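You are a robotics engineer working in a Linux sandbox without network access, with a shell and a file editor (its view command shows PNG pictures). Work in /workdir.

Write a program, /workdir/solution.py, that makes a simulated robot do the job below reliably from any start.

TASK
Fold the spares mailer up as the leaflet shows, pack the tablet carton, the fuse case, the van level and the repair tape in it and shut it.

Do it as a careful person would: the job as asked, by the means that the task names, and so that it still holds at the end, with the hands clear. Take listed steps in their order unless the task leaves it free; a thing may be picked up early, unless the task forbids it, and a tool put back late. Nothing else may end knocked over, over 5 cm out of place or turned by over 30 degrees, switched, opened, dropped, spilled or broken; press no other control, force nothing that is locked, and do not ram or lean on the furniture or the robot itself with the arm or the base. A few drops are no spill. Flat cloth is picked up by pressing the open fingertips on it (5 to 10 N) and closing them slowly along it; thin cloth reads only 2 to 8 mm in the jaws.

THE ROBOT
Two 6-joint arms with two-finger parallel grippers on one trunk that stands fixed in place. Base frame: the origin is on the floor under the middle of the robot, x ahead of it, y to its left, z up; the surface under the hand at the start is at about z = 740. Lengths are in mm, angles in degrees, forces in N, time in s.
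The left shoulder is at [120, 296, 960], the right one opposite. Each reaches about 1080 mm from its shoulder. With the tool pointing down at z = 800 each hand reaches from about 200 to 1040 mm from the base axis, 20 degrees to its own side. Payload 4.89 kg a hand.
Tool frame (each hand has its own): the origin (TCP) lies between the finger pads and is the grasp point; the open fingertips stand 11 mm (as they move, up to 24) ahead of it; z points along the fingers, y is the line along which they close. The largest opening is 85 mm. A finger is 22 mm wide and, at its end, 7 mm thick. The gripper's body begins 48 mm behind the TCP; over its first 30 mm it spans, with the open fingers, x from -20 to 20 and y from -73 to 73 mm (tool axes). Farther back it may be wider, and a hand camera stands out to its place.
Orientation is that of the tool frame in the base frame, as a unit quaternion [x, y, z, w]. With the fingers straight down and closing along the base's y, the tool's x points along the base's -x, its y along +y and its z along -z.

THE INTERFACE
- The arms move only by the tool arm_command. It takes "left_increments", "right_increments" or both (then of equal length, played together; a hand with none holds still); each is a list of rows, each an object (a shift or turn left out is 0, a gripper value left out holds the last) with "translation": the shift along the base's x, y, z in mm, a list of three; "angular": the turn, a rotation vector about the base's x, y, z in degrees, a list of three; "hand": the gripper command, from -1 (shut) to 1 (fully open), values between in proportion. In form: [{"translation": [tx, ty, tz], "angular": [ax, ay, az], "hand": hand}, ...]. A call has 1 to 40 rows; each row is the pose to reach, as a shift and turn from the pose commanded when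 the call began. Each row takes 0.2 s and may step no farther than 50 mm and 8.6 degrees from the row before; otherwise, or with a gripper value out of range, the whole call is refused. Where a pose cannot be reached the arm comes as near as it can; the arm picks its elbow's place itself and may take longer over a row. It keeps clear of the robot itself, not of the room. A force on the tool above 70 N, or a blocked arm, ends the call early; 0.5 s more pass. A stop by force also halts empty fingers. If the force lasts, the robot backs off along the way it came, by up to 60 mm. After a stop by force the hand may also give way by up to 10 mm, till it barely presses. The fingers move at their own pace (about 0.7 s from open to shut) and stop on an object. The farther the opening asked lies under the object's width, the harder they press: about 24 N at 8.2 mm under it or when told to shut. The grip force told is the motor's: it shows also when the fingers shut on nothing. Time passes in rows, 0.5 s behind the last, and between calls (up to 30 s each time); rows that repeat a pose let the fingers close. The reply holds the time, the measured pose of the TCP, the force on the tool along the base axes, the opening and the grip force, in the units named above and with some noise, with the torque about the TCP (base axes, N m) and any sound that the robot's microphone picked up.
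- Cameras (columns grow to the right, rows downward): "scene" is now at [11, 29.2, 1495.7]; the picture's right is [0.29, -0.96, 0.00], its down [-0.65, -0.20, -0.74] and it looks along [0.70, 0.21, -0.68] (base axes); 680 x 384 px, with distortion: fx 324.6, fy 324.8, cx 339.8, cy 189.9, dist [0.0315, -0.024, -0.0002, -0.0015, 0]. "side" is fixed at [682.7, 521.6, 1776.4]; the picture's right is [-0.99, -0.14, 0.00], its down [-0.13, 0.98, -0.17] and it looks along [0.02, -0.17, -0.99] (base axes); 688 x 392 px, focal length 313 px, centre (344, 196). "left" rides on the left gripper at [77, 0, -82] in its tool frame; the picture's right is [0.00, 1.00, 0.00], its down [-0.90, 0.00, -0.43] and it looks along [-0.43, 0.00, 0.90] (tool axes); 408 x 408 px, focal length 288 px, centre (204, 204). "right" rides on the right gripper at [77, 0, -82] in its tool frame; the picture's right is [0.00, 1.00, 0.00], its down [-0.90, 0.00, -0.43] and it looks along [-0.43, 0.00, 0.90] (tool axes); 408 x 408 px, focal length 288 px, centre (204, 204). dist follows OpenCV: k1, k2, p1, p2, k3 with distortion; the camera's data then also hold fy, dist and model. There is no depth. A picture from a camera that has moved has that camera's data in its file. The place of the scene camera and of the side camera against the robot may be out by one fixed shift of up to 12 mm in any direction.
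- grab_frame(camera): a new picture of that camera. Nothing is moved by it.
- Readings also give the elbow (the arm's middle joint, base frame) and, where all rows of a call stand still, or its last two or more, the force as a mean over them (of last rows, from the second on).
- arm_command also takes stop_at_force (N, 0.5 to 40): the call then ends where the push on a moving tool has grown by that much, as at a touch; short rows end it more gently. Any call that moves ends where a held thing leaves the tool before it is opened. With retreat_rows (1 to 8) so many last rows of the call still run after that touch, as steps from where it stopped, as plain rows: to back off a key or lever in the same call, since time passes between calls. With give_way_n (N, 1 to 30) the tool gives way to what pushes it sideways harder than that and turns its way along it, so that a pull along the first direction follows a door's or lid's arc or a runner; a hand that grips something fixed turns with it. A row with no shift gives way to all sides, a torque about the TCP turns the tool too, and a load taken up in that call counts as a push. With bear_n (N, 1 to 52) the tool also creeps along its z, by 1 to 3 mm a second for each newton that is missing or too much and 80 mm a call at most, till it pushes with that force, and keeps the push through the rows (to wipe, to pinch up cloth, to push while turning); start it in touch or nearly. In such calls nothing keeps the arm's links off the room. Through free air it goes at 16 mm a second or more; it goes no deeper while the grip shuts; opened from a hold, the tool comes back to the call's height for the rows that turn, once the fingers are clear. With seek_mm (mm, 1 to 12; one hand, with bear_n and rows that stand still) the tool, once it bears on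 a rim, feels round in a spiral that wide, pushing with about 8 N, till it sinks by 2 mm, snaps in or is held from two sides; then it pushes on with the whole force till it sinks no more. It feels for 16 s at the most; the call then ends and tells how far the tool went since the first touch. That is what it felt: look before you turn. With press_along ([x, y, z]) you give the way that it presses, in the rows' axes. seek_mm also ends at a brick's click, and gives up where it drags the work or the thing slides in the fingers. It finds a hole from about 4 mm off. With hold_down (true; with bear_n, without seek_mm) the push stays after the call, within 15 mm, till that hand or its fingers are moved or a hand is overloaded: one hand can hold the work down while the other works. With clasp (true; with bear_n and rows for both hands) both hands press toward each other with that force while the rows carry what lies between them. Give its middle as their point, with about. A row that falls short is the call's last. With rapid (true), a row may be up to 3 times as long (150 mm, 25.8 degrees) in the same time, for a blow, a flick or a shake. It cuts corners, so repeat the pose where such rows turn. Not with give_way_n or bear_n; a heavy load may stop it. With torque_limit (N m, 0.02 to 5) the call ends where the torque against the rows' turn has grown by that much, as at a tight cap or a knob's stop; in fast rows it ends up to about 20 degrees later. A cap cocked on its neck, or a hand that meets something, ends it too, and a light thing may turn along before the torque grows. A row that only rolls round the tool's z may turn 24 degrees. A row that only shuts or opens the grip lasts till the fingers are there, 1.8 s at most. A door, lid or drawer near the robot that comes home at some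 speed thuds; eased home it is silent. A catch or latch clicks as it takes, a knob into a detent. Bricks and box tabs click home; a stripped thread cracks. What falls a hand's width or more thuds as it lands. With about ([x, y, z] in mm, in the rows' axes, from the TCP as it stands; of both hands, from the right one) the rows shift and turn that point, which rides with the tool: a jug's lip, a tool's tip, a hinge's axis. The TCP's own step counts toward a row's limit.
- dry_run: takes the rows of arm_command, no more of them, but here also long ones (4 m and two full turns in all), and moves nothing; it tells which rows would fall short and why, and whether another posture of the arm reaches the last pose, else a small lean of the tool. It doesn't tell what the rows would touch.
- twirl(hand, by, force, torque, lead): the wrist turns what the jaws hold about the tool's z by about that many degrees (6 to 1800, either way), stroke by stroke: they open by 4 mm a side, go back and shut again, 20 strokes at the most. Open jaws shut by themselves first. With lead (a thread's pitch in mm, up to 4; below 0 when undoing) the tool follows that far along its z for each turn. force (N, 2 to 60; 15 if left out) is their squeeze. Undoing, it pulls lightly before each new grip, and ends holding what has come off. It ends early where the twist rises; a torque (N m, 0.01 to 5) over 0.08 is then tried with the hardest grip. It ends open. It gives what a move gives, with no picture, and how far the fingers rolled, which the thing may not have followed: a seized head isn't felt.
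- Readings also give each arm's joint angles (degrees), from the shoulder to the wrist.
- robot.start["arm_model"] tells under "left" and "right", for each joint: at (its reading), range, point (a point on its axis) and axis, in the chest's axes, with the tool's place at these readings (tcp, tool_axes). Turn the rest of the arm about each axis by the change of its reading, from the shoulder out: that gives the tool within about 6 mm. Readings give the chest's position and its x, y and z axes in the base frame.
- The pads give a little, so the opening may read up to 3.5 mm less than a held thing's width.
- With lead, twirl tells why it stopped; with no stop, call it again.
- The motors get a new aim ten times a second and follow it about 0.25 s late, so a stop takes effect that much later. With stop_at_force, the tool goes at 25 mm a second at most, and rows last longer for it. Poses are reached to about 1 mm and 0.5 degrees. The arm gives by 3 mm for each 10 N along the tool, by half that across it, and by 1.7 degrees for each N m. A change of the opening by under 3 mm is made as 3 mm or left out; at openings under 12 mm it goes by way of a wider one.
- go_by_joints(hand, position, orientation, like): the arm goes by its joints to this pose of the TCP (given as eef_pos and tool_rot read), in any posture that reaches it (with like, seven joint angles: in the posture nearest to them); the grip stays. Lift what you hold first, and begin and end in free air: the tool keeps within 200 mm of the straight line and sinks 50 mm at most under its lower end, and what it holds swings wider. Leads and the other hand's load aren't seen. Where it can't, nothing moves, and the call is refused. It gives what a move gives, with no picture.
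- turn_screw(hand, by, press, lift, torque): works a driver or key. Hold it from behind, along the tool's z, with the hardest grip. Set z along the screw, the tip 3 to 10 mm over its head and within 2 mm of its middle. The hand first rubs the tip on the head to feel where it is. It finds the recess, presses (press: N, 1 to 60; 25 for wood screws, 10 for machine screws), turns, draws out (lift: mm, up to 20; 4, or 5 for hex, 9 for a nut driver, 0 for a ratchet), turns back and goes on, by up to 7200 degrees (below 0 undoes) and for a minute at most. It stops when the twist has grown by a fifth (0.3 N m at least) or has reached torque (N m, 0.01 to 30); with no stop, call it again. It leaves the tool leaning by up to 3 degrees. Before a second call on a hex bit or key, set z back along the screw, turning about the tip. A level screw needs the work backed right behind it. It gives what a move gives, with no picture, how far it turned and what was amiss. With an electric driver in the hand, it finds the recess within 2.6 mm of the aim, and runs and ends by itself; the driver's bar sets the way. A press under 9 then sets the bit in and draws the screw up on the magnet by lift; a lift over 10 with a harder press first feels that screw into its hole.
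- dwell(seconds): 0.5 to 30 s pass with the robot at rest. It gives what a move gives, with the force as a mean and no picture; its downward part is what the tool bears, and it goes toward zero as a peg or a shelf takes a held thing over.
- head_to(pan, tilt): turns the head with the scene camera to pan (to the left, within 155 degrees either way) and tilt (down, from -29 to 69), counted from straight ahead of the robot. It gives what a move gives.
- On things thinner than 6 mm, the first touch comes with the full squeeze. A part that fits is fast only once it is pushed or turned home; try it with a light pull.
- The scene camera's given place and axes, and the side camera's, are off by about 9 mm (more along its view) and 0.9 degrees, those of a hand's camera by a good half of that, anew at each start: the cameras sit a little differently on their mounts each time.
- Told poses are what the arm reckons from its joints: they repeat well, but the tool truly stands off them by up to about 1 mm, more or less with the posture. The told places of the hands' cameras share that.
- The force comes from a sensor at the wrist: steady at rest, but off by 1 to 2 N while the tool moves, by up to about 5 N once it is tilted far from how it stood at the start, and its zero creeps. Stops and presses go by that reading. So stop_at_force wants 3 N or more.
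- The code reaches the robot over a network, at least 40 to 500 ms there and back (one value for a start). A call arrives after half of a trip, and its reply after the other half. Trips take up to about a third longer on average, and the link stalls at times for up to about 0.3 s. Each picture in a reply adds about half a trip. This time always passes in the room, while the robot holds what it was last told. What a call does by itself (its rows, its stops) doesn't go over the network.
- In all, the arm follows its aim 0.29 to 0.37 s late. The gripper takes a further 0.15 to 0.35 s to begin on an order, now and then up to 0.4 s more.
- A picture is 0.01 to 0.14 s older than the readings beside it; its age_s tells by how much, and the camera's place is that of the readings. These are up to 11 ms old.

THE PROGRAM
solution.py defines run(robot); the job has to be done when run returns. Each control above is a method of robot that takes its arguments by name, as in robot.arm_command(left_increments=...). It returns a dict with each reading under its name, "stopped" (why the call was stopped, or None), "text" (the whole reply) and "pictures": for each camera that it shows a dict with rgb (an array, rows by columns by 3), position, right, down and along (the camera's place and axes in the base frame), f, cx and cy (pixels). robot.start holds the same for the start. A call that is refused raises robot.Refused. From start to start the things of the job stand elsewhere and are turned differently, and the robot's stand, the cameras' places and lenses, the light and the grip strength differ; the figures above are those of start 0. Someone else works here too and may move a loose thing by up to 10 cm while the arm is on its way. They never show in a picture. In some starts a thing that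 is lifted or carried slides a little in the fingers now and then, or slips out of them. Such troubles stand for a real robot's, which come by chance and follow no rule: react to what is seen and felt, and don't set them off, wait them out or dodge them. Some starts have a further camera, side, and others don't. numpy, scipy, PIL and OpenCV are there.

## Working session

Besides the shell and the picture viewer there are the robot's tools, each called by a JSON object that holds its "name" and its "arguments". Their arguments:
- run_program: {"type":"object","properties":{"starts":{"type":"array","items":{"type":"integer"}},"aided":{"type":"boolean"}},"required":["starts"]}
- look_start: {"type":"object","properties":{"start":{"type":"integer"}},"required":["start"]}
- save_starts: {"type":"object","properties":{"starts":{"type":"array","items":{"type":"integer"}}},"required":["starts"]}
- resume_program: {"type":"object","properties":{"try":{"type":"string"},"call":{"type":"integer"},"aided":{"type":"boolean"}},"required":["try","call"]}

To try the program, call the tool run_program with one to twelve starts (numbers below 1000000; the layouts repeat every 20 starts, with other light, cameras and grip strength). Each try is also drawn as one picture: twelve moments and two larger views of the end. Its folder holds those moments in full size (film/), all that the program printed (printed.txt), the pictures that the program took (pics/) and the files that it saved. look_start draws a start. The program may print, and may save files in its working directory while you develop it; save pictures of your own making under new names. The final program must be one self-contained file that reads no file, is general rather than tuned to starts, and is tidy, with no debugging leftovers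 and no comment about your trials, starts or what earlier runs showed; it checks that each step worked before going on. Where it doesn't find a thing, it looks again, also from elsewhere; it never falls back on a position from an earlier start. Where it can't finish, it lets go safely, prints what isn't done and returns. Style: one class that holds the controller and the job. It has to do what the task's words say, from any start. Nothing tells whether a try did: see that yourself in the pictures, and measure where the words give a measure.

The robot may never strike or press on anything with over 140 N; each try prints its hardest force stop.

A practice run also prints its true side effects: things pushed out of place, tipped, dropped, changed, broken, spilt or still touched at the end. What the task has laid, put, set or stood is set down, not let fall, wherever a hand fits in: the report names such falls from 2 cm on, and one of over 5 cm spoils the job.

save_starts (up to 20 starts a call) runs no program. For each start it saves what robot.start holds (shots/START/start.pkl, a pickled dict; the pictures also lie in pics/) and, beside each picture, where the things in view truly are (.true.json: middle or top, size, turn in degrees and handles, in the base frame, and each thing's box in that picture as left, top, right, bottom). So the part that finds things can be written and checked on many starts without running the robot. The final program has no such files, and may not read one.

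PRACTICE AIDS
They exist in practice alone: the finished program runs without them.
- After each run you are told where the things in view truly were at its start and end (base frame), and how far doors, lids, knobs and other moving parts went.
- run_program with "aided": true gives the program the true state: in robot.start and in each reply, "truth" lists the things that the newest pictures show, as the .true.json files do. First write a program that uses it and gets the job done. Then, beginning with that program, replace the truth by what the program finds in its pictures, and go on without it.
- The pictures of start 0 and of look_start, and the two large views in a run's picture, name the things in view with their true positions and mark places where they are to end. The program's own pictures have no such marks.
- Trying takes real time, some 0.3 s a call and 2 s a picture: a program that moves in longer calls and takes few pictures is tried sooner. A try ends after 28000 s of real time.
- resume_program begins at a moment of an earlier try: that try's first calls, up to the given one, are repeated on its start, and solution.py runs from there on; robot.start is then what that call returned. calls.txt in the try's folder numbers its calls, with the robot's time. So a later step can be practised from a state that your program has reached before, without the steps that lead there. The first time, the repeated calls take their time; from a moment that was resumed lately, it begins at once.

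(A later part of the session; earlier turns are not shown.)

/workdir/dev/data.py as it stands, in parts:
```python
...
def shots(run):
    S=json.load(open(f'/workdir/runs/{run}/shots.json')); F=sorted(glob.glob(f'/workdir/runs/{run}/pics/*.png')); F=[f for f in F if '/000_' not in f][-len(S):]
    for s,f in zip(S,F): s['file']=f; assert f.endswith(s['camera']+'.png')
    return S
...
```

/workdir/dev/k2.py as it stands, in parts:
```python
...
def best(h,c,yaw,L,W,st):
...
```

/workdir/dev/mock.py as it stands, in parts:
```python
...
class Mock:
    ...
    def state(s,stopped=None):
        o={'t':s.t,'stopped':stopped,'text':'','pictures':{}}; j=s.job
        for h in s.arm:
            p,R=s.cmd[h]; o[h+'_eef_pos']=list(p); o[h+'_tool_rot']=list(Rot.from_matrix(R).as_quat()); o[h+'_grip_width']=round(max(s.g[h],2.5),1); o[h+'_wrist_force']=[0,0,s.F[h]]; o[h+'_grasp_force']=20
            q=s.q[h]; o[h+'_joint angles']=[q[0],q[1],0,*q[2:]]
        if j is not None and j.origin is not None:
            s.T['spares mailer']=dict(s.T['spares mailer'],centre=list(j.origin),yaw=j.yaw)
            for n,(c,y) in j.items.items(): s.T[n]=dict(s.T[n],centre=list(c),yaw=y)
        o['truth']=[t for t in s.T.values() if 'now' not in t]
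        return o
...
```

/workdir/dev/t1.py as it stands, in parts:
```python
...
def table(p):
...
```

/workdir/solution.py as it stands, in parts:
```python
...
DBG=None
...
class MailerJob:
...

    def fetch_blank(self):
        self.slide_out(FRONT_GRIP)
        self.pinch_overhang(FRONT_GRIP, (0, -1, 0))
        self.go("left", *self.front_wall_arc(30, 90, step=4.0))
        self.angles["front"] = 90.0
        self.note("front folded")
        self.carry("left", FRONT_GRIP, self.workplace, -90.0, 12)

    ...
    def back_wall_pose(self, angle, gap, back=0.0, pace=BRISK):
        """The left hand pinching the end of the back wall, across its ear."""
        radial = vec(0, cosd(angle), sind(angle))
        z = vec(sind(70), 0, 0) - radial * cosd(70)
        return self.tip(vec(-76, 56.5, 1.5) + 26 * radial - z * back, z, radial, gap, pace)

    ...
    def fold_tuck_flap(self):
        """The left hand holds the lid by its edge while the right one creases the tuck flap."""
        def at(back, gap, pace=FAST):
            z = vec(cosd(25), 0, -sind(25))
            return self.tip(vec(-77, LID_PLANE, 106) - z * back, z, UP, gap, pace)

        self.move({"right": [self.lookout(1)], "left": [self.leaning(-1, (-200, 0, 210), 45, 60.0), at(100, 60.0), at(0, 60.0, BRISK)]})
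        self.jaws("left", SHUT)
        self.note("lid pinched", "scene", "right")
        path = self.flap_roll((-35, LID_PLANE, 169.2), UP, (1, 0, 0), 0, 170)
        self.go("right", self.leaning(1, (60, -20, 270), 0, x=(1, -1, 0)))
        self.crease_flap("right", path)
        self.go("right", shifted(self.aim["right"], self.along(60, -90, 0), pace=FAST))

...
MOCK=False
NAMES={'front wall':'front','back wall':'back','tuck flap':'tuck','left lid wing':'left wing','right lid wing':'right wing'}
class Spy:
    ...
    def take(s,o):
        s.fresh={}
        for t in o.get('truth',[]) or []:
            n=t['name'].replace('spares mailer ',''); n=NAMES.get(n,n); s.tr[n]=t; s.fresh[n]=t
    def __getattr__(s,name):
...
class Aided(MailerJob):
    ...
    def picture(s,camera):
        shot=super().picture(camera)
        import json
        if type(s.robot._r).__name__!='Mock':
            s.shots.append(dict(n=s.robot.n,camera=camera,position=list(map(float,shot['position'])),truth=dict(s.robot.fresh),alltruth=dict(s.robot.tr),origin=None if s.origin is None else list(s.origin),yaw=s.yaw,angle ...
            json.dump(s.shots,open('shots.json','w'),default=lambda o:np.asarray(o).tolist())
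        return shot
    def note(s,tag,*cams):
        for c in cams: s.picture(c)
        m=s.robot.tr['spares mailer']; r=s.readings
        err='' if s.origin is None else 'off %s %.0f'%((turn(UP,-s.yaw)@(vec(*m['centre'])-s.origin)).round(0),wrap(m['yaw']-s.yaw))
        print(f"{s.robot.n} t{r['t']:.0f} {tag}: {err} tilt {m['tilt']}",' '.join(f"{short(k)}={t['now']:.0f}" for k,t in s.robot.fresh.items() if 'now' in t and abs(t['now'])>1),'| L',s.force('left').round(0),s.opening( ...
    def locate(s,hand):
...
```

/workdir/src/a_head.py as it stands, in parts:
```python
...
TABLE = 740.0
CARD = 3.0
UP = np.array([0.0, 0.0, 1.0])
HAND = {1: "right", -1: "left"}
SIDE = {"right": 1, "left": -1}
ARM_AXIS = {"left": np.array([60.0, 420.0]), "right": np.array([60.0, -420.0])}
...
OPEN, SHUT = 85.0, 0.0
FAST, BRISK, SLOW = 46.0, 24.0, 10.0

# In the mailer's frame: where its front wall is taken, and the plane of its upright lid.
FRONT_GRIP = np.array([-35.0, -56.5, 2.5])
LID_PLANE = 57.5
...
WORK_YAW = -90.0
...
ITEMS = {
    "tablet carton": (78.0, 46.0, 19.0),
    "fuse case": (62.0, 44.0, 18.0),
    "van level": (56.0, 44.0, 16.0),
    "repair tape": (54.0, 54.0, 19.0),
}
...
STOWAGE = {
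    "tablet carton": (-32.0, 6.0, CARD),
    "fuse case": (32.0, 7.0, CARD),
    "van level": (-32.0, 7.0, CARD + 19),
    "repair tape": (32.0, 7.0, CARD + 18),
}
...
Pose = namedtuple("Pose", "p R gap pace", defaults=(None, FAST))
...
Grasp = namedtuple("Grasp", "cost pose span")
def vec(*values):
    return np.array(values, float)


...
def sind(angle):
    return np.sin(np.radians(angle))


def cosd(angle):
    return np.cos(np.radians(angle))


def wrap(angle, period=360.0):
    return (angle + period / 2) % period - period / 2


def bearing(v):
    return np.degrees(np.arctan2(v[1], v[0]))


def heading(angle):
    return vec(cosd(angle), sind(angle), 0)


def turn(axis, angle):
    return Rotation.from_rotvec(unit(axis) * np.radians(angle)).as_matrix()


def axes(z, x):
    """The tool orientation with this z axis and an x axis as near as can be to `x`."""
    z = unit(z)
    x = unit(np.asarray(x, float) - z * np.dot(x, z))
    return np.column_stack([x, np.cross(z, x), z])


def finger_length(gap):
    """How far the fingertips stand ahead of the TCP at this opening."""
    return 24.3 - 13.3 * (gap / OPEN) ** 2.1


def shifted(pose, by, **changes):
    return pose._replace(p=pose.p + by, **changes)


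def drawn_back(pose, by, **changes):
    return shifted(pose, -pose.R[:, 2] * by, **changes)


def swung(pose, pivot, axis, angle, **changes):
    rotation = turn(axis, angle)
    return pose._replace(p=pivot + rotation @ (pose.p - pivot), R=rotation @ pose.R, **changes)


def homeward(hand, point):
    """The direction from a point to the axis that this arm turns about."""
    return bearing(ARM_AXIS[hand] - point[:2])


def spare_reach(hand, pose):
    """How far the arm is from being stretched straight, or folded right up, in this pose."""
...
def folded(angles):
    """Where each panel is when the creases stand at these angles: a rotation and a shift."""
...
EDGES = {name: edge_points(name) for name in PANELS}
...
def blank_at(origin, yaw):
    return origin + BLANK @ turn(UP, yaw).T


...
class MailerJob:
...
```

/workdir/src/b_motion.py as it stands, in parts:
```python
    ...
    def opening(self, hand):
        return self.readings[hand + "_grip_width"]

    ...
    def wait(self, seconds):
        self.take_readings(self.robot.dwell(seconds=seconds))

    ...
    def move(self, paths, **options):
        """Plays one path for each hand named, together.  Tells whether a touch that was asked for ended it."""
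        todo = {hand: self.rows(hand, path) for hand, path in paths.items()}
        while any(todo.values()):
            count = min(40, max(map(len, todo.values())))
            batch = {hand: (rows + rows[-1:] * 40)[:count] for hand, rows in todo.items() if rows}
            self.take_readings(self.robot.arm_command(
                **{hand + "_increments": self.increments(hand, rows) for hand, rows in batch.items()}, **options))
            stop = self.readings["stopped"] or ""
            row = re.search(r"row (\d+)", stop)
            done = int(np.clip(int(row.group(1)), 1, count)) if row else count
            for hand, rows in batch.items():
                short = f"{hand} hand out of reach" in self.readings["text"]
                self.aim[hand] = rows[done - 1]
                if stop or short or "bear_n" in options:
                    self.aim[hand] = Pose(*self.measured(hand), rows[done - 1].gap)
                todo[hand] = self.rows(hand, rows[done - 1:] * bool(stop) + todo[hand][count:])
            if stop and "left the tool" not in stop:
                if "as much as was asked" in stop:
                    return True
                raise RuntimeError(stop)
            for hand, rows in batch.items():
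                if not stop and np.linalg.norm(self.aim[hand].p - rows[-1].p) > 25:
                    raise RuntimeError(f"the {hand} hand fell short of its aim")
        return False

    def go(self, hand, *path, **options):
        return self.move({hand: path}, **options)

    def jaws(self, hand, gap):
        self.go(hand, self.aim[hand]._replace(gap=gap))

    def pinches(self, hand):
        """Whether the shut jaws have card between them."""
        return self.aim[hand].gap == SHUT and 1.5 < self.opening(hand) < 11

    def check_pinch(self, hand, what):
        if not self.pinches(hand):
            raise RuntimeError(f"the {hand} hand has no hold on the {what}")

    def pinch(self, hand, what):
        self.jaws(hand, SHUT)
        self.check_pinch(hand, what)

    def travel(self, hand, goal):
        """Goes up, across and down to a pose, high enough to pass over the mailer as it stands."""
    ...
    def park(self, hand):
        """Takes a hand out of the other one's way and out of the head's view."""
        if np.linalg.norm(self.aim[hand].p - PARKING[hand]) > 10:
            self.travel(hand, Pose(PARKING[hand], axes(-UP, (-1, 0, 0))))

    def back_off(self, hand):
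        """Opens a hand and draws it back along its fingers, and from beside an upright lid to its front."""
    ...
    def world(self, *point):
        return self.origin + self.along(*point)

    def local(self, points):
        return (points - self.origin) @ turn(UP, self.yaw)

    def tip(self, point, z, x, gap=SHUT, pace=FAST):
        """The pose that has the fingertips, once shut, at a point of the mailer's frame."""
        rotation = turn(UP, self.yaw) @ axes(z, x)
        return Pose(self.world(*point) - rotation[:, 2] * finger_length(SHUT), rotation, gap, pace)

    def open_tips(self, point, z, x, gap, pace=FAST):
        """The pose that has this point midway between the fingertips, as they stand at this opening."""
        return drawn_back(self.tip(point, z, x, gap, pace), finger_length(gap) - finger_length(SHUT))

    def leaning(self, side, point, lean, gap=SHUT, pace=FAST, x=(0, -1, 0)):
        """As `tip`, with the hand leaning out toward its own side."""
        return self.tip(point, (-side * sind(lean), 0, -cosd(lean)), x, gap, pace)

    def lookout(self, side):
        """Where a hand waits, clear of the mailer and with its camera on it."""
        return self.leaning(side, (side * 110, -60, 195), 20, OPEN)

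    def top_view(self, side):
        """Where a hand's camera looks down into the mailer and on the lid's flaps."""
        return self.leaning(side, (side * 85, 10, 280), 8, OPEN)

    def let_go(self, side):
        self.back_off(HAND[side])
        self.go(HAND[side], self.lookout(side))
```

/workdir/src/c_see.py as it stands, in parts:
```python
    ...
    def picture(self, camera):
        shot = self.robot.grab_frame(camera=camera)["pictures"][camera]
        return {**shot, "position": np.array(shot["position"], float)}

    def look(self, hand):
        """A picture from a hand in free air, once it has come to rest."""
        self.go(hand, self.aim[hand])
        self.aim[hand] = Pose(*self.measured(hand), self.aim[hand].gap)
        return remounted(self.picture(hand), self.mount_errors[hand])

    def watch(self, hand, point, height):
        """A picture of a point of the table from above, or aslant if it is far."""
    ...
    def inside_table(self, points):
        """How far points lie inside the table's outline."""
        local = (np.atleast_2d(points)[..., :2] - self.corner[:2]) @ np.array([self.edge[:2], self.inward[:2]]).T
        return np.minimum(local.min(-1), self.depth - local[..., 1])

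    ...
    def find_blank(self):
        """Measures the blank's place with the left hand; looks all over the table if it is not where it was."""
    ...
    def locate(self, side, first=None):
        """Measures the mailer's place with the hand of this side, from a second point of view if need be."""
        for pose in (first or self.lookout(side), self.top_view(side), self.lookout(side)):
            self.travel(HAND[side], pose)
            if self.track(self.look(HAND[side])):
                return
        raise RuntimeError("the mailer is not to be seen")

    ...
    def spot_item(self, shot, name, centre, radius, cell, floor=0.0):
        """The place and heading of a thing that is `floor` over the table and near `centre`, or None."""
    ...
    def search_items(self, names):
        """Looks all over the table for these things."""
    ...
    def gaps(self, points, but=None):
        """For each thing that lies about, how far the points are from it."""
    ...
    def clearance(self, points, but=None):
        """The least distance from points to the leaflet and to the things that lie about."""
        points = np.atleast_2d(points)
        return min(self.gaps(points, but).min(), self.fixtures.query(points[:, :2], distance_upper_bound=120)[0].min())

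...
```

```bash
cd /workdir/src && cat > d_items.py <<'E'
    # ------------------------------------------------------------------ handling the things

    def plan_grasp(self, name, hand, packing=False):
        """The plainest grasp of a thing within the hand's reach, or None.

        For packing, the jaws span the thing's width and the hand leans, so that it will clear the lid.
        """
        centre, yaw = self.items[name]
        length, width, height = ITEMS[name]
        home, is_round = homeward(hand, centre), length == width
        ways = (product((0, 2), (20, 14), (0,)) if packing else product(range(4), (0, 12, 22, 30, 37, 43), (0, 1)))
        grasps = []
        for (quarter, tilt, off_centre), skew in product(ways, (0, -10, 10, -20, 20, -30, 30)):
            along, span = (width, length) if quarter % 2 else (length, width)
            square = (home if is_round else yaw) + 90 * quarter
            gap = span if is_round else (span + 22 * abs(sind(skew))) / cosd(skew)
            if gap > 69 or abs(wrap(square + skew - home)) > 105 or (is_round and off_centre):
                continue
            out = heading(square + skew)
            rotation = axes(-out * sind(tilt) - UP * cosd(tilt), out)
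            tips = centre + heading(square) * off_centre * (along / 2 - 17) + UP * max(height - 12, 4 + 11 * sind(tilt))
            pose = Pose(tips - rotation[:, 2] * finger_length(span), rotation, min(OPEN, gap + 26))
            if min(spare_reach(hand, shifted(pose, UP * rise)) for rise in (0, 40)) > 7:
                fingers = [tips + rotation[:, 1] * way * (pose.gap / 2 + 7) + out * back
                           for way in (-1, 1) for back in (-8, 8, 8 + tilt / 2)]
                crowding = max(0, 16 - self.clearance(fingers, name))
                cost = (abs(tilt - 20 * packing) + (0.1 if is_round else 1.5) * abs(skew)
                        + 6 * off_centre + 30 * (quarter % 2) + 8 * crowding)
                grasps.append(Grasp(cost, pose, span))
        return min(grasps, key=lambda grasp: grasp.cost, default=None)

    def holds(self, hand):
        """Whether the part-shut jaws are kept apart by a thing."""
        return self.opening(hand) > self.aim[hand].gap + 1

    def pick(self, name, hand, packing=False):
        """Looks at a thing, takes it and lifts it off the table.  Returns the grasp."""
        self.park(HAND[-SIDE[hand]])
        if not any(self.sight(name, self.watch(hand, self.items[name][0], height)) for height in (130, 280)):
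            self.search_items([name])
            raise RuntimeError(f"the {name} was not where it had been")
        for _ in range(3):
            planned, grasp = self.items[name][0], self.plan_grasp(name, hand, packing)
            if not grasp:
                raise RuntimeError(f"the {name} is out of reach")
            near = drawn_back(shifted(grasp.pose, UP * 26), 12)
            self.travel(hand, drawn_back(near, 50))
            self.go(hand, near)
            self.sight(name, self.look(hand))
            if np.linalg.norm(self.items[name][0] - planned) < 8:
                break
        pose = shifted(grasp.pose, self.items[name][0] - planned, pace=SLOW)
        if self.go(hand, pose, stop_at_force=8):
            raise RuntimeError(f"a finger met something beside the {name}")
        self.jaws(hand, grasp.span - (7 if name == "repair tape" else 9))
        self.go(hand, shifted(self.aim[hand], UP * 30, pace=SLOW))
        if not self.holds(hand) or self.opening(hand) > grasp.span + 5:
            self.go(hand, shifted(self.aim[hand], -UP * 28, pace=SLOW), stop_at_force=4)
            raise RuntimeError(f"the {name} was not gripped")
        return grasp._replace(pose=pose)

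    def haul(self, hand, goal):
        """Carries a thing to a pose: as low as it is held, but over any card that stands in the way."""
        start = self.aim[hand]
        card = self.world(0, 0, 0) + np.vstack(
            [EDGES[name][0] @ R.T + p for name, (R, p) in folded(self.angles).items()]) @ turn(UP, self.yaw).T
        near = cKDTree(np.linspace(start.p, goal.p, 30)[:, :2]).query(card[:, :2])[0] < 100
        height = max(start.p[2], goal.p[2], card[near, 2].max(initial=0) + 45)
        self.go(hand, *[shifted(pose, UP * (height - pose.p[2]), pace=35.0) for pose in (start, goal)], goal)

    def set_down(self, name, hand, goal, play, *way):
        """Lowers a thing along a way until it rests at `goal`, and lets go of it."""
        if not self.holds(hand):
            raise RuntimeError(f"the {name} slipped out")
        self.go(hand, *way, shifted(goal, UP * 5, pace=SLOW), shifted(goal, -UP * 9, pace=3.0), stop_at_force=4)
        if self.aim[hand].p[2] > goal.p[2] + 12:
            raise RuntimeError(f"something is in the way of the {name}")
        self.jaws(hand, self.opening(hand) + play)
        self.go(hand, shifted(self.aim[hand], UP * 30, pace=SLOW), drawn_back(shifted(self.aim[hand], UP * 45), 55, pace=FAST))

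    def put_back(self, name, hand, grasp):
        """Returns a thing that is still in the hand to where it was taken from."""
        if self.holds(hand):
            home = grasp.pose._replace(gap=None)
            self.go(hand, shifted(self.aim[hand], UP * 20, pace=SLOW))
            self.haul(hand, shifted(home, UP * 30))
            self.set_down(name, hand, home, 20)

    def busy_ground(self):
        """Points of the table that the blank, or a hand at work on it, is going to pass over."""
        lanes = [(side * x, y, 0) for side in HAND for x in (270, 320, 370) for y in (-40, 40)]
        places = self.route(self.workplace, WORK_YAW)[2:]
        return np.vstack([self.workplace + lanes @ turn(UP, WORK_YAW).T] + [blank_at(*place) for place in places])

    def free_spot(self, name, hand):
        """A place in easy reach, out of the way of all else.  Returns how good it is, too."""
        busy = cKDTree(np.vstack([self.busy_ground(), blank_at(self.origin, self.yaw)])[:, :2])
        spots = np.array([(x, y, TABLE) for x in range(340, 900, 20) for y in range(-500, 700, 20)])
        reach = np.linalg.norm(spots[:, :2] - ARM_AXIS[hand], axis=1)
        merit = (np.minimum(busy.query(spots[:, :2])[0], 90) + 1.5 * np.minimum(self.gaps(spots, name).min(0), 80)
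                 - 0.05 * np.linalg.norm(spots - self.workplace, axis=1)
                 - 1000 * ((reach < 430) | (reach > 865) | (self.inside_table(spots) < 60)
                           | ((spots - self.corner) @ self.inward > self.depth - 190)
                           | (self.fixtures.query(spots[:, :2])[0] < 110)
                           | (SIDE[hand] * ((spots - self.workplace) @ heading(WORK_YAW)) < 170)))
        return merit.max(), spots[merit.argmax()]

    def set_aside(self, name):
        """Moves a thing to a free spot, with the hand that does that best."""
        options = [(merit - (grasp.cost if grasp else 500), hand, spot) for hand in SIDE
                   for grasp, (merit, spot) in [(self.plan_grasp(name, hand), self.free_spot(name, hand))]]
        _, hand, spot = max(options, key=lambda option: option[0])
        grasp = self.pick(name, hand)
        centre, yaw = self.items[name]
        swing = homeward(hand, spot) - bearing(grasp.pose.R[:, 0])
        goal = shifted(swung(grasp.pose, centre, UP, swing), spot - centre, gap=None)
        try:
            self.haul(hand, shifted(goal, UP * 30))
            self.set_down(name, hand, goal, 20)
        except RuntimeError:
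            self.put_back(name, hand, grasp)
            raise
        self.items[name] = (spot, yaw + swing)

    def clear_way(self):
        """Sets aside what lies in the blank's way.  Tells whether anything did."""
        crowding = [name for name, gap in zip(self.items, self.gaps(self.busy_ground())[1:]) if gap.min() < 35]
        for name in crowding:
            self.insist(self.set_aside, name)
        return bool(crowding)

    def side_of(self, name):
        return 1 if self.local(self.items[name][0])[0] > 0 else -1

    def handy(self, name):
        """Whether a thing lies beside the mailer, where the hand of that side can take it for packing."""
        centre, hand = self.items[name][0], HAND[self.side_of(name)]
        return (np.linalg.norm(centre[:2] - ARM_AXIS[hand]) < 890 and abs(self.local(centre)[0]) > 150
                and self.plan_grasp(name, hand, packing=True))

    def bring_nearer(self):
        for name in sorted(self.items, key=lambda name: np.linalg.norm(self.items[name][0] - self.workplace)):
            if not self.handy(name):
                self.insist(self.set_aside, name)

    def stow(self, name):
        """Puts a thing in its place in the mailer."""
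        if (abs(self.local(self.items[name][0])[:2]) < (110, 80)).all():
            return
        if not self.handy(name):
            self.set_aside(name)
        side = self.side_of(name)
        hand = HAND[side]
        self.park(HAND[-side])
        self.locate(side)
        grasp = self.pick(name, hand, packing=True)
        centre = self.items[name][0]
        facing = swung(grasp.pose, centre, UP, self.yaw - 90 - bearing(grasp.pose.R[:, 0]), gap=None)
        x, y, _ = self.local(centre)
        try:
            self.haul(hand, shifted(facing, self.world(side * max(245, abs(x)), y, 30) - centre))
            self.haul(hand, shifted(facing, self.world(side * 245, -10, 30) - centre))
            centre = self.hold_of(name, hand, centre - facing.p)
            goal = facing._replace(p=self.world(*STOWAGE[name]) - centre)
            above = shifted(goal, self.along(0, -14, 74 - STOWAGE[name][2]), pace=35.0)
            self.go(hand, shifted(self.aim[hand], UP * 44, pace=BRISK), above, above)
            self.set_down(name, hand, goal, 7, shifted(goal, UP * 25, pace=SLOW))
        except RuntimeError:
            self.put_back(name, hand, grasp)
            raise
        self.travel(hand, self.top_view(side))
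        if not self.lies_in_mailer(name, self.look(hand)):
            raise RuntimeError(f"the {name} does not show in the mailer")

    def hold_of(self, name, hand, expected):
        """Where the middle of a thing's underside is from the TCP, as it may have slid in the fingers."""
        shot = self.look(hand)
        middle = self.aim[hand].p + expected
        place = self.spot_item(shot, name, middle, 60, 0.6, middle[2] - TABLE)
        return expected if place is None else expected + (place[0] - middle) * (1, 1, 0)

    def pack(self):
        for name in ITEMS:
            self.insist(self.stow, name, tries=5)
            del self.items[name]

E
cat > e_fold.py <<'E'
    # ------------------------------------------------------------------ bringing the blank into reach

    def rub(self, touch, stroke, force):
        """Presses the left fingertips on the blank and moves them; `stroke` gives their last pose from their first."""
        self.travel("left", shifted(touch, UP * 90))
        self.go("left", shifted(touch, UP * 25), shifted(touch, UP * 6, pace=SLOW))
        if not self.go("left", shifted(touch, -UP * 8, pace=3.0), stop_at_force=4):
            raise RuntimeError("the fingertips did not meet the blank")
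        start = self.aim["left"]
        self.go("left", *[start] * 3, *[stroke(start)] * 2, bear_n=force, press_along=[0, 0, -1])
        self.go("left", shifted(self.aim["left"], UP * 20, pace=SLOW))

    def twist(self, angle):
        """Turns the blank on the table, with a fingertip on each end of a back ear's crease."""
        options = []
        for side in HAND:
            pivot = self.world(side * 95, 86, CARD)
            home = homeward("left", pivot)
            azimuth = home + wrap(self.yaw + angle / 2 - home, 180) - angle / 2
            touch = Pose(pivot + UP * finger_length(52), axes(-UP, heading(azimuth)), 52.0)
            origin = pivot + turn(UP, angle) @ (self.origin - pivot)
            merit = (min(30, self.clearance(blank_at(origin, self.yaw + angle)))
                     + 3 * min(0, self.inside_table([origin, pivot]).min() - 60)
                     + 10 * min(0, spare_reach("left", touch) - 10) - 0.02 * np.linalg.norm(origin - self.workplace))
            options.append((merit, touch, origin))
        _, touch, origin = max(options, key=lambda option: option[0])
        self.rub(touch, lambda pose: swung(pose, pose.p, UP, angle / 0.9, pace=8.0), 24)
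        self.origin, self.yaw = origin, self.yaw + angle

    def slide(self, distance):
        """Slides the blank toward the table's edge.  It follows about half of a fingertip's stroke."""
        spot = self.world(*FRONT_GRIP[:2], CARD) + self.inward * (100 if distance > 0 else 50)
        home = heading(homeward("left", spot))
        rotation = axes(-home * sind(30) - UP * cosd(30), home)
        touch = Pose(spot + UP * 5.5 - rotation[:, 2] * finger_length(SHUT), rotation, SHUT)
        self.rub(touch, lambda pose: shifted(pose, -self.inward * distance / 0.54, pace=6.0), 6)
        self.origin = self.origin - self.inward * distance

    def line_up(self):
        """Turns and slides the blank until its front wall stands out over the table's edge, within reach."""
        square = bearing(self.edge) - 180
        least = np.clip(-175 - square, -27, 10)
        for _ in range(10):
            skew = wrap(self.yaw - square)
            overhang = (self.corner - self.world(*FRONT_GRIP)) @ self.inward
            if not least <= skew <= 40:
                self.twist(np.clip(np.clip(skew, least + 10, 28) - skew, -45, 45))
            elif not 0 < overhang < 30:
                self.slide(np.clip(12 - overhang, -40, 80))
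            else:
                return
            self.find_blank()
        raise RuntimeError("the blank would not come to the table's edge")

    def front_pose(self, angle, gap=SHUT, back=0.0, pace=FAST):
        """The pose of the left hand on the front wall, which it takes from its free edge."""
        radial = vec(0, -cosd(angle), sind(angle))
        return self.tip(FRONT_GRIP + radial * (24 + back), -radial, (1, 0, 0), gap, pace)

    def turn_front_wall(self, first, last, step):
        angles = np.linspace(first, last, int(np.ceil(abs(last - first) / step)) + 1)
        self.go("left", self.front_pose(first, pace=SLOW), *map(self.front_pose, angles[1:]))
        self.angles["front"] = last
        self.check_pinch("left", "front wall")

    def route(self, origin, yaw):
        """Places for the blank, held by its front wall, on the clearest of a few ways to a new place."""
        start, end = self.world(*FRONT_GRIP), origin + turn(UP, yaw) @ FRONT_GRIP
        swing, t = wrap(yaw - self.yaw), np.linspace(0, 1, 13)[1:]
        ways = [[(start + (end - start) * a - self.inward * bow * np.sin(np.pi * a) - turn(UP, angle) @ FRONT_GRIP, angle)
                 for a, angle in zip(t ** (1 / lag), self.yaw + swing * t ** lag)]
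                for bow in (0, 25) for lag in (1, 1.4, 0.7, 2, 0.5)]
        return max(ways, key=lambda way: min(40, self.clearance(np.vstack([blank_at(*place) for place in way]))))

    def fetch_blank(self):
        """The left hand folds the front wall up, draws the blank by it to the place of work and creases it."""
        self.park("right")
        self.find_blank()
        if self.angles["front"]:
            self.angles["front"] = self.crease_angle("front", 0, 100)
        if self.angles["front"] < 34:
            self.line_up()
            if self.clear_way():
                self.park("right")
                self.find_blank()
                self.line_up()
            angle, gap = 30.0, OPEN
        else:
            angle, gap = max(60.0, self.angles["front"]), 40.0
        clear = self.front_pose(angle, gap, back=70)
        self.travel("left", clear)
        self.go("left", clear, self.front_pose(angle, gap, pace=15.0))
        self.pinch("left", "front wall")
        self.turn_front_wall(angle, 90.0, 4)
        path = [shifted(self.aim["left"], UP * 12, pace=SLOW)]
        for self.origin, self.yaw in self.route(self.workplace, WORK_YAW):
            path.append(shifted(self.front_pose(90, pace=35.0), UP * 12))
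        self.go("left", *path, path[-1])
        self.check_pinch("left", "front wall")
        # Held far past square for a while, the wall will stay standing.
        self.turn_front_wall(90.0, 141.0, 6)
        self.wait(16)
        self.turn_front_wall(141.0, 90.0, 3)

    # ------------------------------------------------------------------ folding the tray

    def fold_ear(self, side, end):
        """Sweeps a front (`end` -1) or back (+1) ear well past square, so that it stays in."""
        def at(angle):
            reach = np.interp(angle, (40, 100, 150), (35, 31, 35))
            x = 95 + reach * cosd(angle) + 6.5 * sind(angle)
            y = 56.5 - reach * sind(angle) + 12.5 * cosd(angle)
            skew = np.interp(angle, (50, 140), (0, 32)) * (end > 0)
            return self.tip((side * x, end * y, 15), (-side * cosd(skew), sind(skew), -1), (0, -1, 0), pace=BRISK)

        hand, ear = HAND[side], f"{HAND[side]} {'back' if end > 0 else 'front'} ear"
        self.locate(side)
        for _ in range(3):
            if self.angles[ear]:
                self.angles[ear] = max(1.0, self.crease_angle(ear, 0, 110))
                if self.angles[ear] > 60:
                    return
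            start = self.leaning(side, (side * 130, end * 84, 15), 45, pace=BRISK)
            sweep = [at(angle) for angle in np.linspace(0, 162, 19)]
            self.go(hand, self.leaning(side, (side * 175, 0, 110), 40), self.leaning(side, (side * 170, end * 50, 60), 45),
                    shifted(start, self.along(side * 38, 0, 14), pace=FAST), start, *sweep)
            self.wait(4)
            self.go(hand, *sweep[-3:6:-2], self.leaning(side, (side * 165, end * 20, 60), 45), self.lookout(side)._replace(gap=SHUT))
            self.angles[ear] = 84.0
            self.locate(side)
        raise RuntimeError(f"the {ear} will not stay in")

    def pinch_front_wall(self, side, gap, lean, height):
        if not self.pinches(HAND[side]):
            self.locate(side)
            grip = self.leaning(side, (side * 20, -57.5, height), lean, gap, SLOW, x=(side, 0, 0))
            self.go(HAND[side], *[drawn_back(grip, back, pace=FAST) for back in (110, 55, 55)], grip)
            self.pinch(HAND[side], "front wall")
            self.angles["front"] = 90.0

    def back_pose(self, angle, gap=SHUT, back=0.0, pace=BRISK):
        """The pose of the left hand on the end of the back wall, which it takes across the ear."""
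        radial = vec(0, cosd(angle), sind(angle))
        z = vec(sind(70), 0, 0) - radial * cosd(70)
        return self.tip(vec(-76, 56.5, 1.5) + 26 * radial - z * back, z, radial, gap, pace)

    def tipped(self, pose, side, angle, foot=220.0):
        """Where a pose gets to when the mailer is tipped so that this side rises."""
        return swung(pose, self.world(-side * foot, 0, 0), self.along(0, -side, 0), angle)

    def raise_back_wall(self):
        """The right hand tips the blank by its front wall; the left takes the back wall up and keeps hold of it."""
        def lifted(pose, tip, sag):
            return self.tipped(swung(pose, self.world(0, -56.5, 1.5), self.along(-1, 0, 0), sag), -1, tip)

        if not self.pinches("right"):
            self.pinch_front_wall(1, 56.0, 25, 22)
            self.locate(-1)
        level = self.aim["right"]._replace(pace=SLOW)
        beside = lifted(self.back_pose(0, 44.0, back=95, pace=FAST), 15, 4)
        try:
            self.move({"right": [self.tipped(level, -1, 15)],
                       "left": [self.leaning(-1, (-200, 20, 200), 45, x=(0, 1, 1)), shifted(beside, UP * 40), beside]})
            self.check_pinch("right", "front wall")
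            self.go("left", lifted(self.back_pose(0, 44.0), 15, 4))
            self.pinch("left", "back wall")
        except RuntimeError:
            self.back_off("left")
            self.go("right", level)
            raise
        self.angles["back"] = 90.0
        self.go("left", *[lifted(self.back_pose(angle), 15, 4 - angle / 22.5) for angle in np.linspace(4, 90, 22)])
        tips = np.linspace(13.5, 0, 10)
        self.move({"right": [self.tipped(level._replace(pace=FAST), -1, tip) for tip in tips],
                   "left": [lifted(self.back_pose(90), tip, 0) for tip in tips]})
        self.check_pinch("left", "back wall")
        self.let_go(1)
        self.angles["front"] = 86.0

    def retake_back_wall(self):
        """The left hand takes hold again of a back wall that has sprung part of the way down."""
        self.angles["back"] = 56.0
        self.locate(-1)
        angle = self.crease_angle("back", 40, 96)
        beside = self.back_pose(angle, 60.0, back=95, pace=FAST)
        self.go("left", self.leaning(-1, (-230, 0, 160), 45, x=(0, 0, 1)), beside, beside, self.back_pose(angle, 60.0))
        self.pinch("left", "back wall")
        self.go("left", *map(self.back_pose, np.linspace(angle, 90, 10)))
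        self.angles["back"] = 90.0

    def side_wall_path(self, side):
        """Raises a side flap from below and rolls its inner wall over, between the fingers."""
        path = []
        for angle in np.linspace(22, 90, 10):
            clear = np.interp(angle, (20, 45, 90), (21, 15, 9.5))
            x, z = vec(98.2, 1.5) + 102 * vec(cosd(angle), sind(angle)) + clear * vec(sind(angle), -cosd(angle))
            path.append(self.leaning(side, (side * x, 0, z), np.interp(angle, (50, 90), (45, 30)), pace=BRISK))
        for bend in np.linspace(12, 150, 13):
            lean = np.interp(bend, (0, 50, 110, 150), (30, 18, 13, 3))
            finger = (vec(97.2, 59.6) + 6.8 * vec(-sind(bend / 2), cosd(bend / 2))
                      + np.interp(bend, (110, 150), (37, 46)) * vec(-sind(bend), cosd(bend))
                      + np.interp(bend, (0, 40), (10, 4)) * vec(cosd(bend), sind(bend)))
            behind = np.interp(bend, (0, 30, 90, 130, 150), (100, 114, 112, 104, 102))
            gap = np.clip((behind - finger[0]) / cosd(lean) - 3, 0, OPEN)
            x, z = (finger + (gap / 2 + 3) * vec(cosd(lean), -sind(lean))
                    - (finger_length(SHUT) - finger_length(gap)) * vec(sind(lean), cosd(lean)))
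            path.append(self.leaning(side, (side * x, 0, z), lean, gap, SLOW))
        return path

    def wall_pose(self, side, gap, height):
        """The pose of a hand astride a side wall, its outer finger just outside."""
        return self.leaning(side, (side * (100.5 - max(gap, 10) / 2), 0, height), 0, gap, SLOW)

    def latch_side_wall(self, side):
        """Squeezes a side wall's layers together while lifting its tabs, and pushes these into their slots."""
        hand, self.clicks = HAND[side], 0
        for lift in (0, 1.5, 3):
            self.go(hand, *[self.wall_pose(side, gap, height + lift * (gap < 26))
                            for gap, height in ((26, 22), (19, 23.5), (13, 24.5), (SHUT, 25)) for _ in range(3)])
            if self.opening(hand) < 7.5:
                break
            if self.opening(hand) < 10.8:
                self.go(hand, *[self.wall_pose(side, SHUT, height) for height in (21, 17, 13, 10, 10, 10, 18, 18)])
            if self.clicks >= 2:
                self.angles.update({f"{hand} {part}": angle for part, angle in (
                    ("outer wall", 90.0), ("wall top", 81.0), ("inner wall", 99.0), ("front ear", 90.0), ("back ear", 90.0))})
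                return
        raise RuntimeError(f"the {hand} wall did not latch")

    def roll_side_wall(self, side):
        """The other hand, which grips a wall, tips the mailer so that this one gets under the flap."""
        hand, other = HAND[side], HAND[-side]
        self.check_pinch(other, "mailer")
        level = self.aim[other]._replace(pace=SLOW)
        tipped = self.tipped(level, side, 6.5) if side > 0 else self.tipped(level, side, 8.3, foot=99.0)
        beside = self.leaning(side, (side * 245, 0, 11), 45, pace=SLOW)
        try:
            self.move({other: [tipped], hand: [shifted(beside, UP * rise, pace=FAST) for rise in (110, 25)] + [beside] * 2})
            self.go(hand, *[self.leaning(side, (side * x, 0, z), 45, pace=SLOW) for x, z in ((205, 11), (202, 18))])
        finally:
            self.go(other, shifted(level, -UP * 1.5))
        self.go(hand, *self.side_wall_path(side))
        self.latch_side_wall(side)

    def fold_front(self):
        self.fetch_blank()
        self.fold_ear(1, -1)
        self.let_go(-1)
        self.angles["front"] = 86.0

    def fold_left_ear(self):
        self.pinch_front_wall(1, 56.0, 25, 22)
        self.fold_ear(-1, -1)

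    def fold_right_side(self):
        if self.angles["back"]:
            self.retake_back_wall()
        else:
            self.raise_back_wall()
        self.fold_ear(1, 1)
        self.roll_side_wall(1)
        self.let_go(-1)

    def fold_left_side(self):
        if not self.pinches("right"):
            self.locate(1)
            self.go("right", self.wall_pose(1, 30.0, 90)._replace(pace=FAST), self.wall_pose(1, 30.0, 20), self.wall_pose(1, SHUT, 20))
            self.pinch("right", "right wall")
        self.fold_ear(-1, 1)
        self.roll_side_wall(-1)
        self.let_go(1)
        self.let_go(-1)
        self.angles["front"] = 90.0

    def fold(self):
        self.insist(self.fold_front, tries=4)
        self.bring_nearer()
        for step in (self.fold_left_ear, self.fold_right_side, self.fold_left_side):
            self.insist(step)

E
cat > f_shut.py <<'E'
    # ------------------------------------------------------------------ shutting

    def crease_flap(self, hand, crease, flat, lean_to, tilt, deepest):
        """Folds a flap of the upright lid forward, and past 110 degrees squeezes it toward the lid.

        `flat` is the way the flap points at first; the hand leans by `tilt` toward `lean_to`.
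        """
        flat, lean_to, forward = vec(*flat), vec(*lean_to), vec(0, -1, 0)
        z = -flat * cosd(tilt) - lean_to * sind(tilt)
        x = lean_to * cosd(tilt) - flat * sind(tilt)

        def at(angle, pace):
            clear = 1.5 + max(13.5 * cosd(angle) - 7 * sind(angle), 6.3 * cosd(angle), 0)
            ahead, out = 30 * sind(angle) - clear * cosd(angle), 30 * cosd(angle) + clear * sind(angle)
            gap = max(ahead + np.interp(angle, (110, 145), (17, 1.5)), 14 if angle < 90 else 0)
            tips = vec(*crease) + flat * out + forward * (ahead - gap / 2) - x * 11 * (tilt > 0)
            return self.open_tips(tips, z, x, gap, pace)

        start = at(-30, BRISK)
        self.go(hand, *[drawn_back(start, 70, pace=FAST)] * 3, start,
                *[at(angle, SLOW) for angle in np.linspace(-30, deepest, int(deepest / 9.5) + 4)])
        self.wait(4)
        back = [at(angle, BRISK) for angle in np.arange(deepest - 18, deepest / 2, -18)]
        self.go(hand, *back, drawn_back(back[-1], 60, pace=BRISK))

    def fold_tuck_flap(self):
        """The left hand holds the lid by its edge while the right one creases the tuck flap."""
        def at(back, pace=FAST):
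            return drawn_back(self.tip((-77, LID_PLANE, 106), (cosd(25), 0, -sind(25)), UP, 60.0, pace), back)

        self.locate(-1)
        self.go("left", self.leaning(-1, (-200, 0, 210), 45, 60.0), at(100), at(100), at(0, BRISK))
        self.pinch("left", "lid")
        self.locate(1)
        self.go("right", self.leaning(1, (60, -20, 270), 0, x=(1, -1, 0)))
        self.crease_flap("right", (-35, LID_PLANE, 169.2), UP, (1, 0, 0), 0, 112)
        self.angles["tuck"] = 62.0
        self.go("right", shifted(self.aim["right"], self.along(60, -90, 0), pace=FAST))
        self.check_pinch("left", "lid")
        self.let_go(-1)

    def fold_wing(self, side):
        """The other hand holds the front wall while this one creases a wing of the lid till it stays square."""
        hand, wing = HAND[side], HAND[side] + " wing"
        self.pinch_front_wall(-side, 30.0, 5, 31)
        self.go(HAND[-side], shifted(self.aim[HAND[-side]], -UP * 4, pace=SLOW))
        self.locate(side)
        for deepest in (160, 164, 168):
            self.go(hand, self.leaning(side, (side * 200, 30, 190), 45, x=(-side, 0, 1)))
            self.crease_flap(hand, (side * 87, LID_PLANE, 106), (side, 0, 0), UP, 45, deepest)
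            self.angles[wing] = 90.0
            self.go(hand, self.lookout(side))
            self.locate(side, self.top_view(side))
            if self.crease_angle(wing, 0, 120) >= 80:
                self.let_go(-side)
                return
        raise RuntimeError(f"the {wing} will not stay in")

    def lid_pose(self, elevation, lean, gap, pace=SLOW):
        """The right hand with one finger on the lid, near its edge, and the other before the tuck flap."""
        outward, normal = vec(0, -cosd(elevation), sind(elevation)), vec(0, sind(elevation), cosd(elevation))
        touch = vec(0, 59, 59.8) + 84 * outward + 1.5 * normal
        middle = touch - gap / 2 * vec(0, cosd(lean), sind(lean))
        return self.open_tips(middle, (0, sind(lean), -cosd(lean)), (1, 0, 0), gap, pace)

    def shut_lid(self):
        """Brings the lid down with the tuck flap held in, so that it passes behind the front wall."""
        self.park("left")
        self.locate(1)
        if self.angles["lid"]:
            self.angles["lid"] = self.crease_angle("lid", 2, 92)
        start = 90 - self.angles["lid"]
        self.go("right", self.leaning(1, (120, 40, 260), 20, x=(1, 0, 0)))
        if start > 25:
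            wide = shifted(self.lid_pose(start + 2, 60 - start, 66.0, BRISK), self.along(0, 10 * sind(start), 10 * cosd(start) - 3))
            self.go("right", *[drawn_back(wide, 70, pace=FAST)] * 3, wide, wide,
                    *[self.lid_pose(e, 62 - e, 34.0) for e in np.linspace(start, 22, 17)],
                    *[self.lid_pose(21, lean, gap) for lean, gap in ((30, 40.0), (20, 50.0), (10, 60.0), (0, 66.0))])
        else:
            self.go("right", *[self.lid_pose(e, 0, 66.0, FAST) for e in (start + 15, start + 15)])
        self.angles.update(lid=90.0, tuck=88.0)
        self.go("right", *[self.lid_pose(e, 0, 66.0, 5.0) for e in (14, 8, 3)])
        self.go("right", shifted(self.aim["right"], -UP * 12, pace=3.0), stop_at_force=15)
        self.wait(3)
        self.go("right", shifted(self.aim["right"], UP * 30, pace=SLOW), self.lookout(1))
        self.wait(3)
        self.locate(1)
        if self.crease_angle("lid", 2, 96) < 82:
            raise RuntimeError("the lid will not stay shut")

    def shut(self):
        self.insist(self.fold_tuck_flap)
        for side in (-1, 1):
            self.insist(self.fold_wing, side, tries=2)
        self.insist(self.shut_lid)

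    # ------------------------------------------------------------------ the job

    def free_hands(self):
        for hand in SIDE:
            self.back_off(hand)

    def insist(self, step, *arguments, tries=3):
        """Runs a step; after a mishap both hands let go and the step begins anew."""
        for _ in range(tries - 1):
            try:
                return step(*arguments)
            except RuntimeError as mishap:
                print(f"Trying again: {mishap}.")
                self.free_hands()
        return step(*arguments)

    def run(self):
        stages = [("finding the things", self.survey), ("folding the mailer", self.fold),
                  ("packing it", self.pack), ("shutting it", self.shut)]
        try:
            while stages:
                stages[0][1]()
                del stages[0]
            print("The mailer is folded, packed and shut.")
        except (RuntimeError, self.robot.Refused) as mishap:
            print(f"Stopped: {mishap}.  Not done: {', '.join(name for name, _ in stages)}.")
        try:
            self.free_hands()
            for hand in SIDE:
                self.park(hand)
        except (RuntimeError, self.robot.Refused) as mishap:
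            print(f"The hands could not be drawn back all the way: {mishap}.")


def run(robot):
    MailerJob(robot).run()
E
cat > dev.py <<'E'


# ---------------------------------------------------------------- development wrapper
import builtins, json, inspect, time
np.set_printoptions(suppress=True,precision=1)
LOG=[]; MOCK=False; DBG=None
def print(*a):
    LOG.append(' '.join(str(x) for x in a))
    if MOCK: builtins.print(*a)
    else: open('log.txt','w').write('\n'.join(LOG)+'\n')
NAMES={'front wall':'front','back wall':'back','tuck flap':'tuck','left lid wing':'left wing','right lid wing':'right wing'}
class Spy:
    def __init__(s,robot):
        s._r=robot; s.start=robot.start; s.Refused=robot.Refused; s.tr={}; s.n=0; s.fresh={}; s.take(robot.start)
    def take(s,o):
        if o.get('truth'): s.fresh={}
        for t in o.get('truth',[]) or []:
            n=t['name'].replace('spares mailer ',''); n=NAMES.get(n,n)
            if 'centre' in t and n in list(ITEMS)+['spares mailer'] and n in s.tr and not MOCK:
                d=vec(*t['centre'])-s.tr[n]['centre']
                if n in ITEMS and np.linalg.norm(d)>15 and t['centre'][2]<752 and s.tr[n]['centre'][2]<752: print('   MOVED',s.n,n,d)
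            s.tr[n]=t; s.fresh[n]=t
    def __getattr__(s,name):
        f=getattr(s._r,name)
        def call(**kw):
            o=f(**kw); s.take(o); s.n+=1
            if o.get('stopped') and not MOCK and 'as much as' not in o['stopped']: print('   STOP',s.n,o['stopped'][:110],where())
            for l in o.get('text','').split('\n'):
                if any(w in l for w in ('short','sound','click','thud','heard')): print('   TEXT',s.n,l[:200],where())
            return o
        return call
def where(): return '/'.join([f.function for f in inspect.stack() if f.function not in('where','call','move','go','insist','<module>','<genexpr>','<listcomp>','f','run','jaws')][:2])
def short(n): return ''.join(w[0] for w in n.split()) if ' ' in n else n
class Dev(MailerJob):
    def __init__(s,robot):
        super().__init__(Spy(robot)); s.shots=[]; s.aided=bool(robot.start.get('truth'))
    def picture(s,camera):
        shot=super().picture(camera)
        if not MOCK:
            s.shots.append(dict(n=s.robot.n,camera=camera,truth=dict(s.robot.fresh),alltruth=dict(s.robot.tr),origin=s.origin,yaw=s.yaw,angles=dict(s.angles),items=dict(s.items),mounts=s.mount_errors.copy(),table=[s.corner,s.edge,s.inward,s.depth,s.workplace],readings={k:v for k,v in s.readings.items() if k not in('pictures','truth','arm_model','text')},caller=[f.function for f in inspect.stack()[1:7]]))
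            json.dump(s.shots,open('shots.json','w'),default=lambda o:np.asarray(o).tolist())
        return shot
    def tag(s): return f"{s.robot.n} t{s.readings['t']:.0f}"
    def hands(s): return ' | '+' '.join(f"{h[0].upper()} {np.round(s.readings[h+'_wrist_force'])} {s.opening(h)}" for h in('left','right'))
    def state(s):
        m=s.robot.tr.get('spares mailer')
        if not m or s.origin is None: return ''
        return 'off %s %.1f tilt %s '%(s.local(vec(*m['centre']))[:2],wrap(m['yaw']-s.yaw),m['tilt'])+' '.join(f"{short(k)}={t['now']:.0f}" for k,t in s.robot.fresh.items() if 'now' in t and abs(t['now'])>2 and abs(t['now']-s.angles[k])>2.5)
    def note(s,tag,*cams):
        if s.aided and not MOCK:
            for c in cams: s.picture(c)
        print(s.tag(),tag,s.state() if cams else '',s.hands())
    def track(s,shot):
        global DBG; DBG=[]; o=s.origin; r=super().track(shot); n,f=DBG[0]
        print(s.tag(),'track',s.shots[-1]['camera'][0],r,'%.2f/%.2f'%(n[0],f[0]),'moved %.0f'%np.linalg.norm(s.origin-o),s.state()); return r
    def crease_angle(s,name,*a):
        r=super().crease_angle(name,*a); print('      crease',name,r,'true',s.robot.fresh.get(name,{}).get('now')); return r
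    def sight(s,name,shot):
        r=super().sight(name,shot); t=s.robot.tr.get(name)
        print(s.tag(),'sight',short(name),r,*([(s.items[name][0]-t['centre'])[:2],round(wrap(s.items[name][1]-t['yaw'],180))] if t else [s.items[name][0][:2]])); return r
    def hold_of(s,name,hand,e):
        r=super().hold_of(name,hand,e); t=s.robot.tr.get(name)
        print(s.tag(),'hold',short(name),'seen',(r-e)[:2],*(['true',vec(*t['centre'])-UP*ITEMS[name][2]/2-s.aim[hand].p-e] if t else []),s.hands(),s.readings[hand+'_grasp_force']); return r
    def lies_in_mailer(s,name,shot):
        r=super().lies_in_mailer(name,shot); t=s.robot.tr.get(name); print(s.tag(),'in',short(name),r,*([s.local(vec(*t['centre']))] if t else []),s.state()); return r
    def refine_edge(s,shot):
        c=s.corner; super().refine_edge(shot); print('table',c,bearing(s.edge),s.depth,'edge shift %.0f'%((s.corner-c)@s.inward),'now %.0f'%(s.corner@s.inward),'work',s.workplace,'mounts',s.mount_errors)
def after(name,*cams):
    def f(s,*a,**k):
        try: return getattr(MailerJob,name)(s,*a,**k)
        finally: s.note(name+str([x if isinstance(x,(str,int)) else round(float(x)) for x in a if np.isscalar(x)]),*cams)
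    setattr(Dev,name,f)
for n in('twist','slide','pick','set_down','pinch'): after(n)
for n in('fetch_blank','latch_side_wall','wait'): after(n,'scene')
def run(robot):
    j=Dev(robot); j.run(); j.note('end','scene')
E
cat > mk.sh <<'E'
#!/bin/bash
# mk.sh [extra runner]  -> dev build in ../solution.py
cd /workdir/src; cat a_head.py b_motion.py c_see.py d_items.py e_fold.py f_shut.py dev.py $1 > ${2:-../solution.py}
E
chmod +x mk.sh; ./mk.sh; python3 -c "import ast;ast.parse(open('/workdir/solution.py').read())"; wc -l ../solution.py
```

```text
1434 ../solution.py
```

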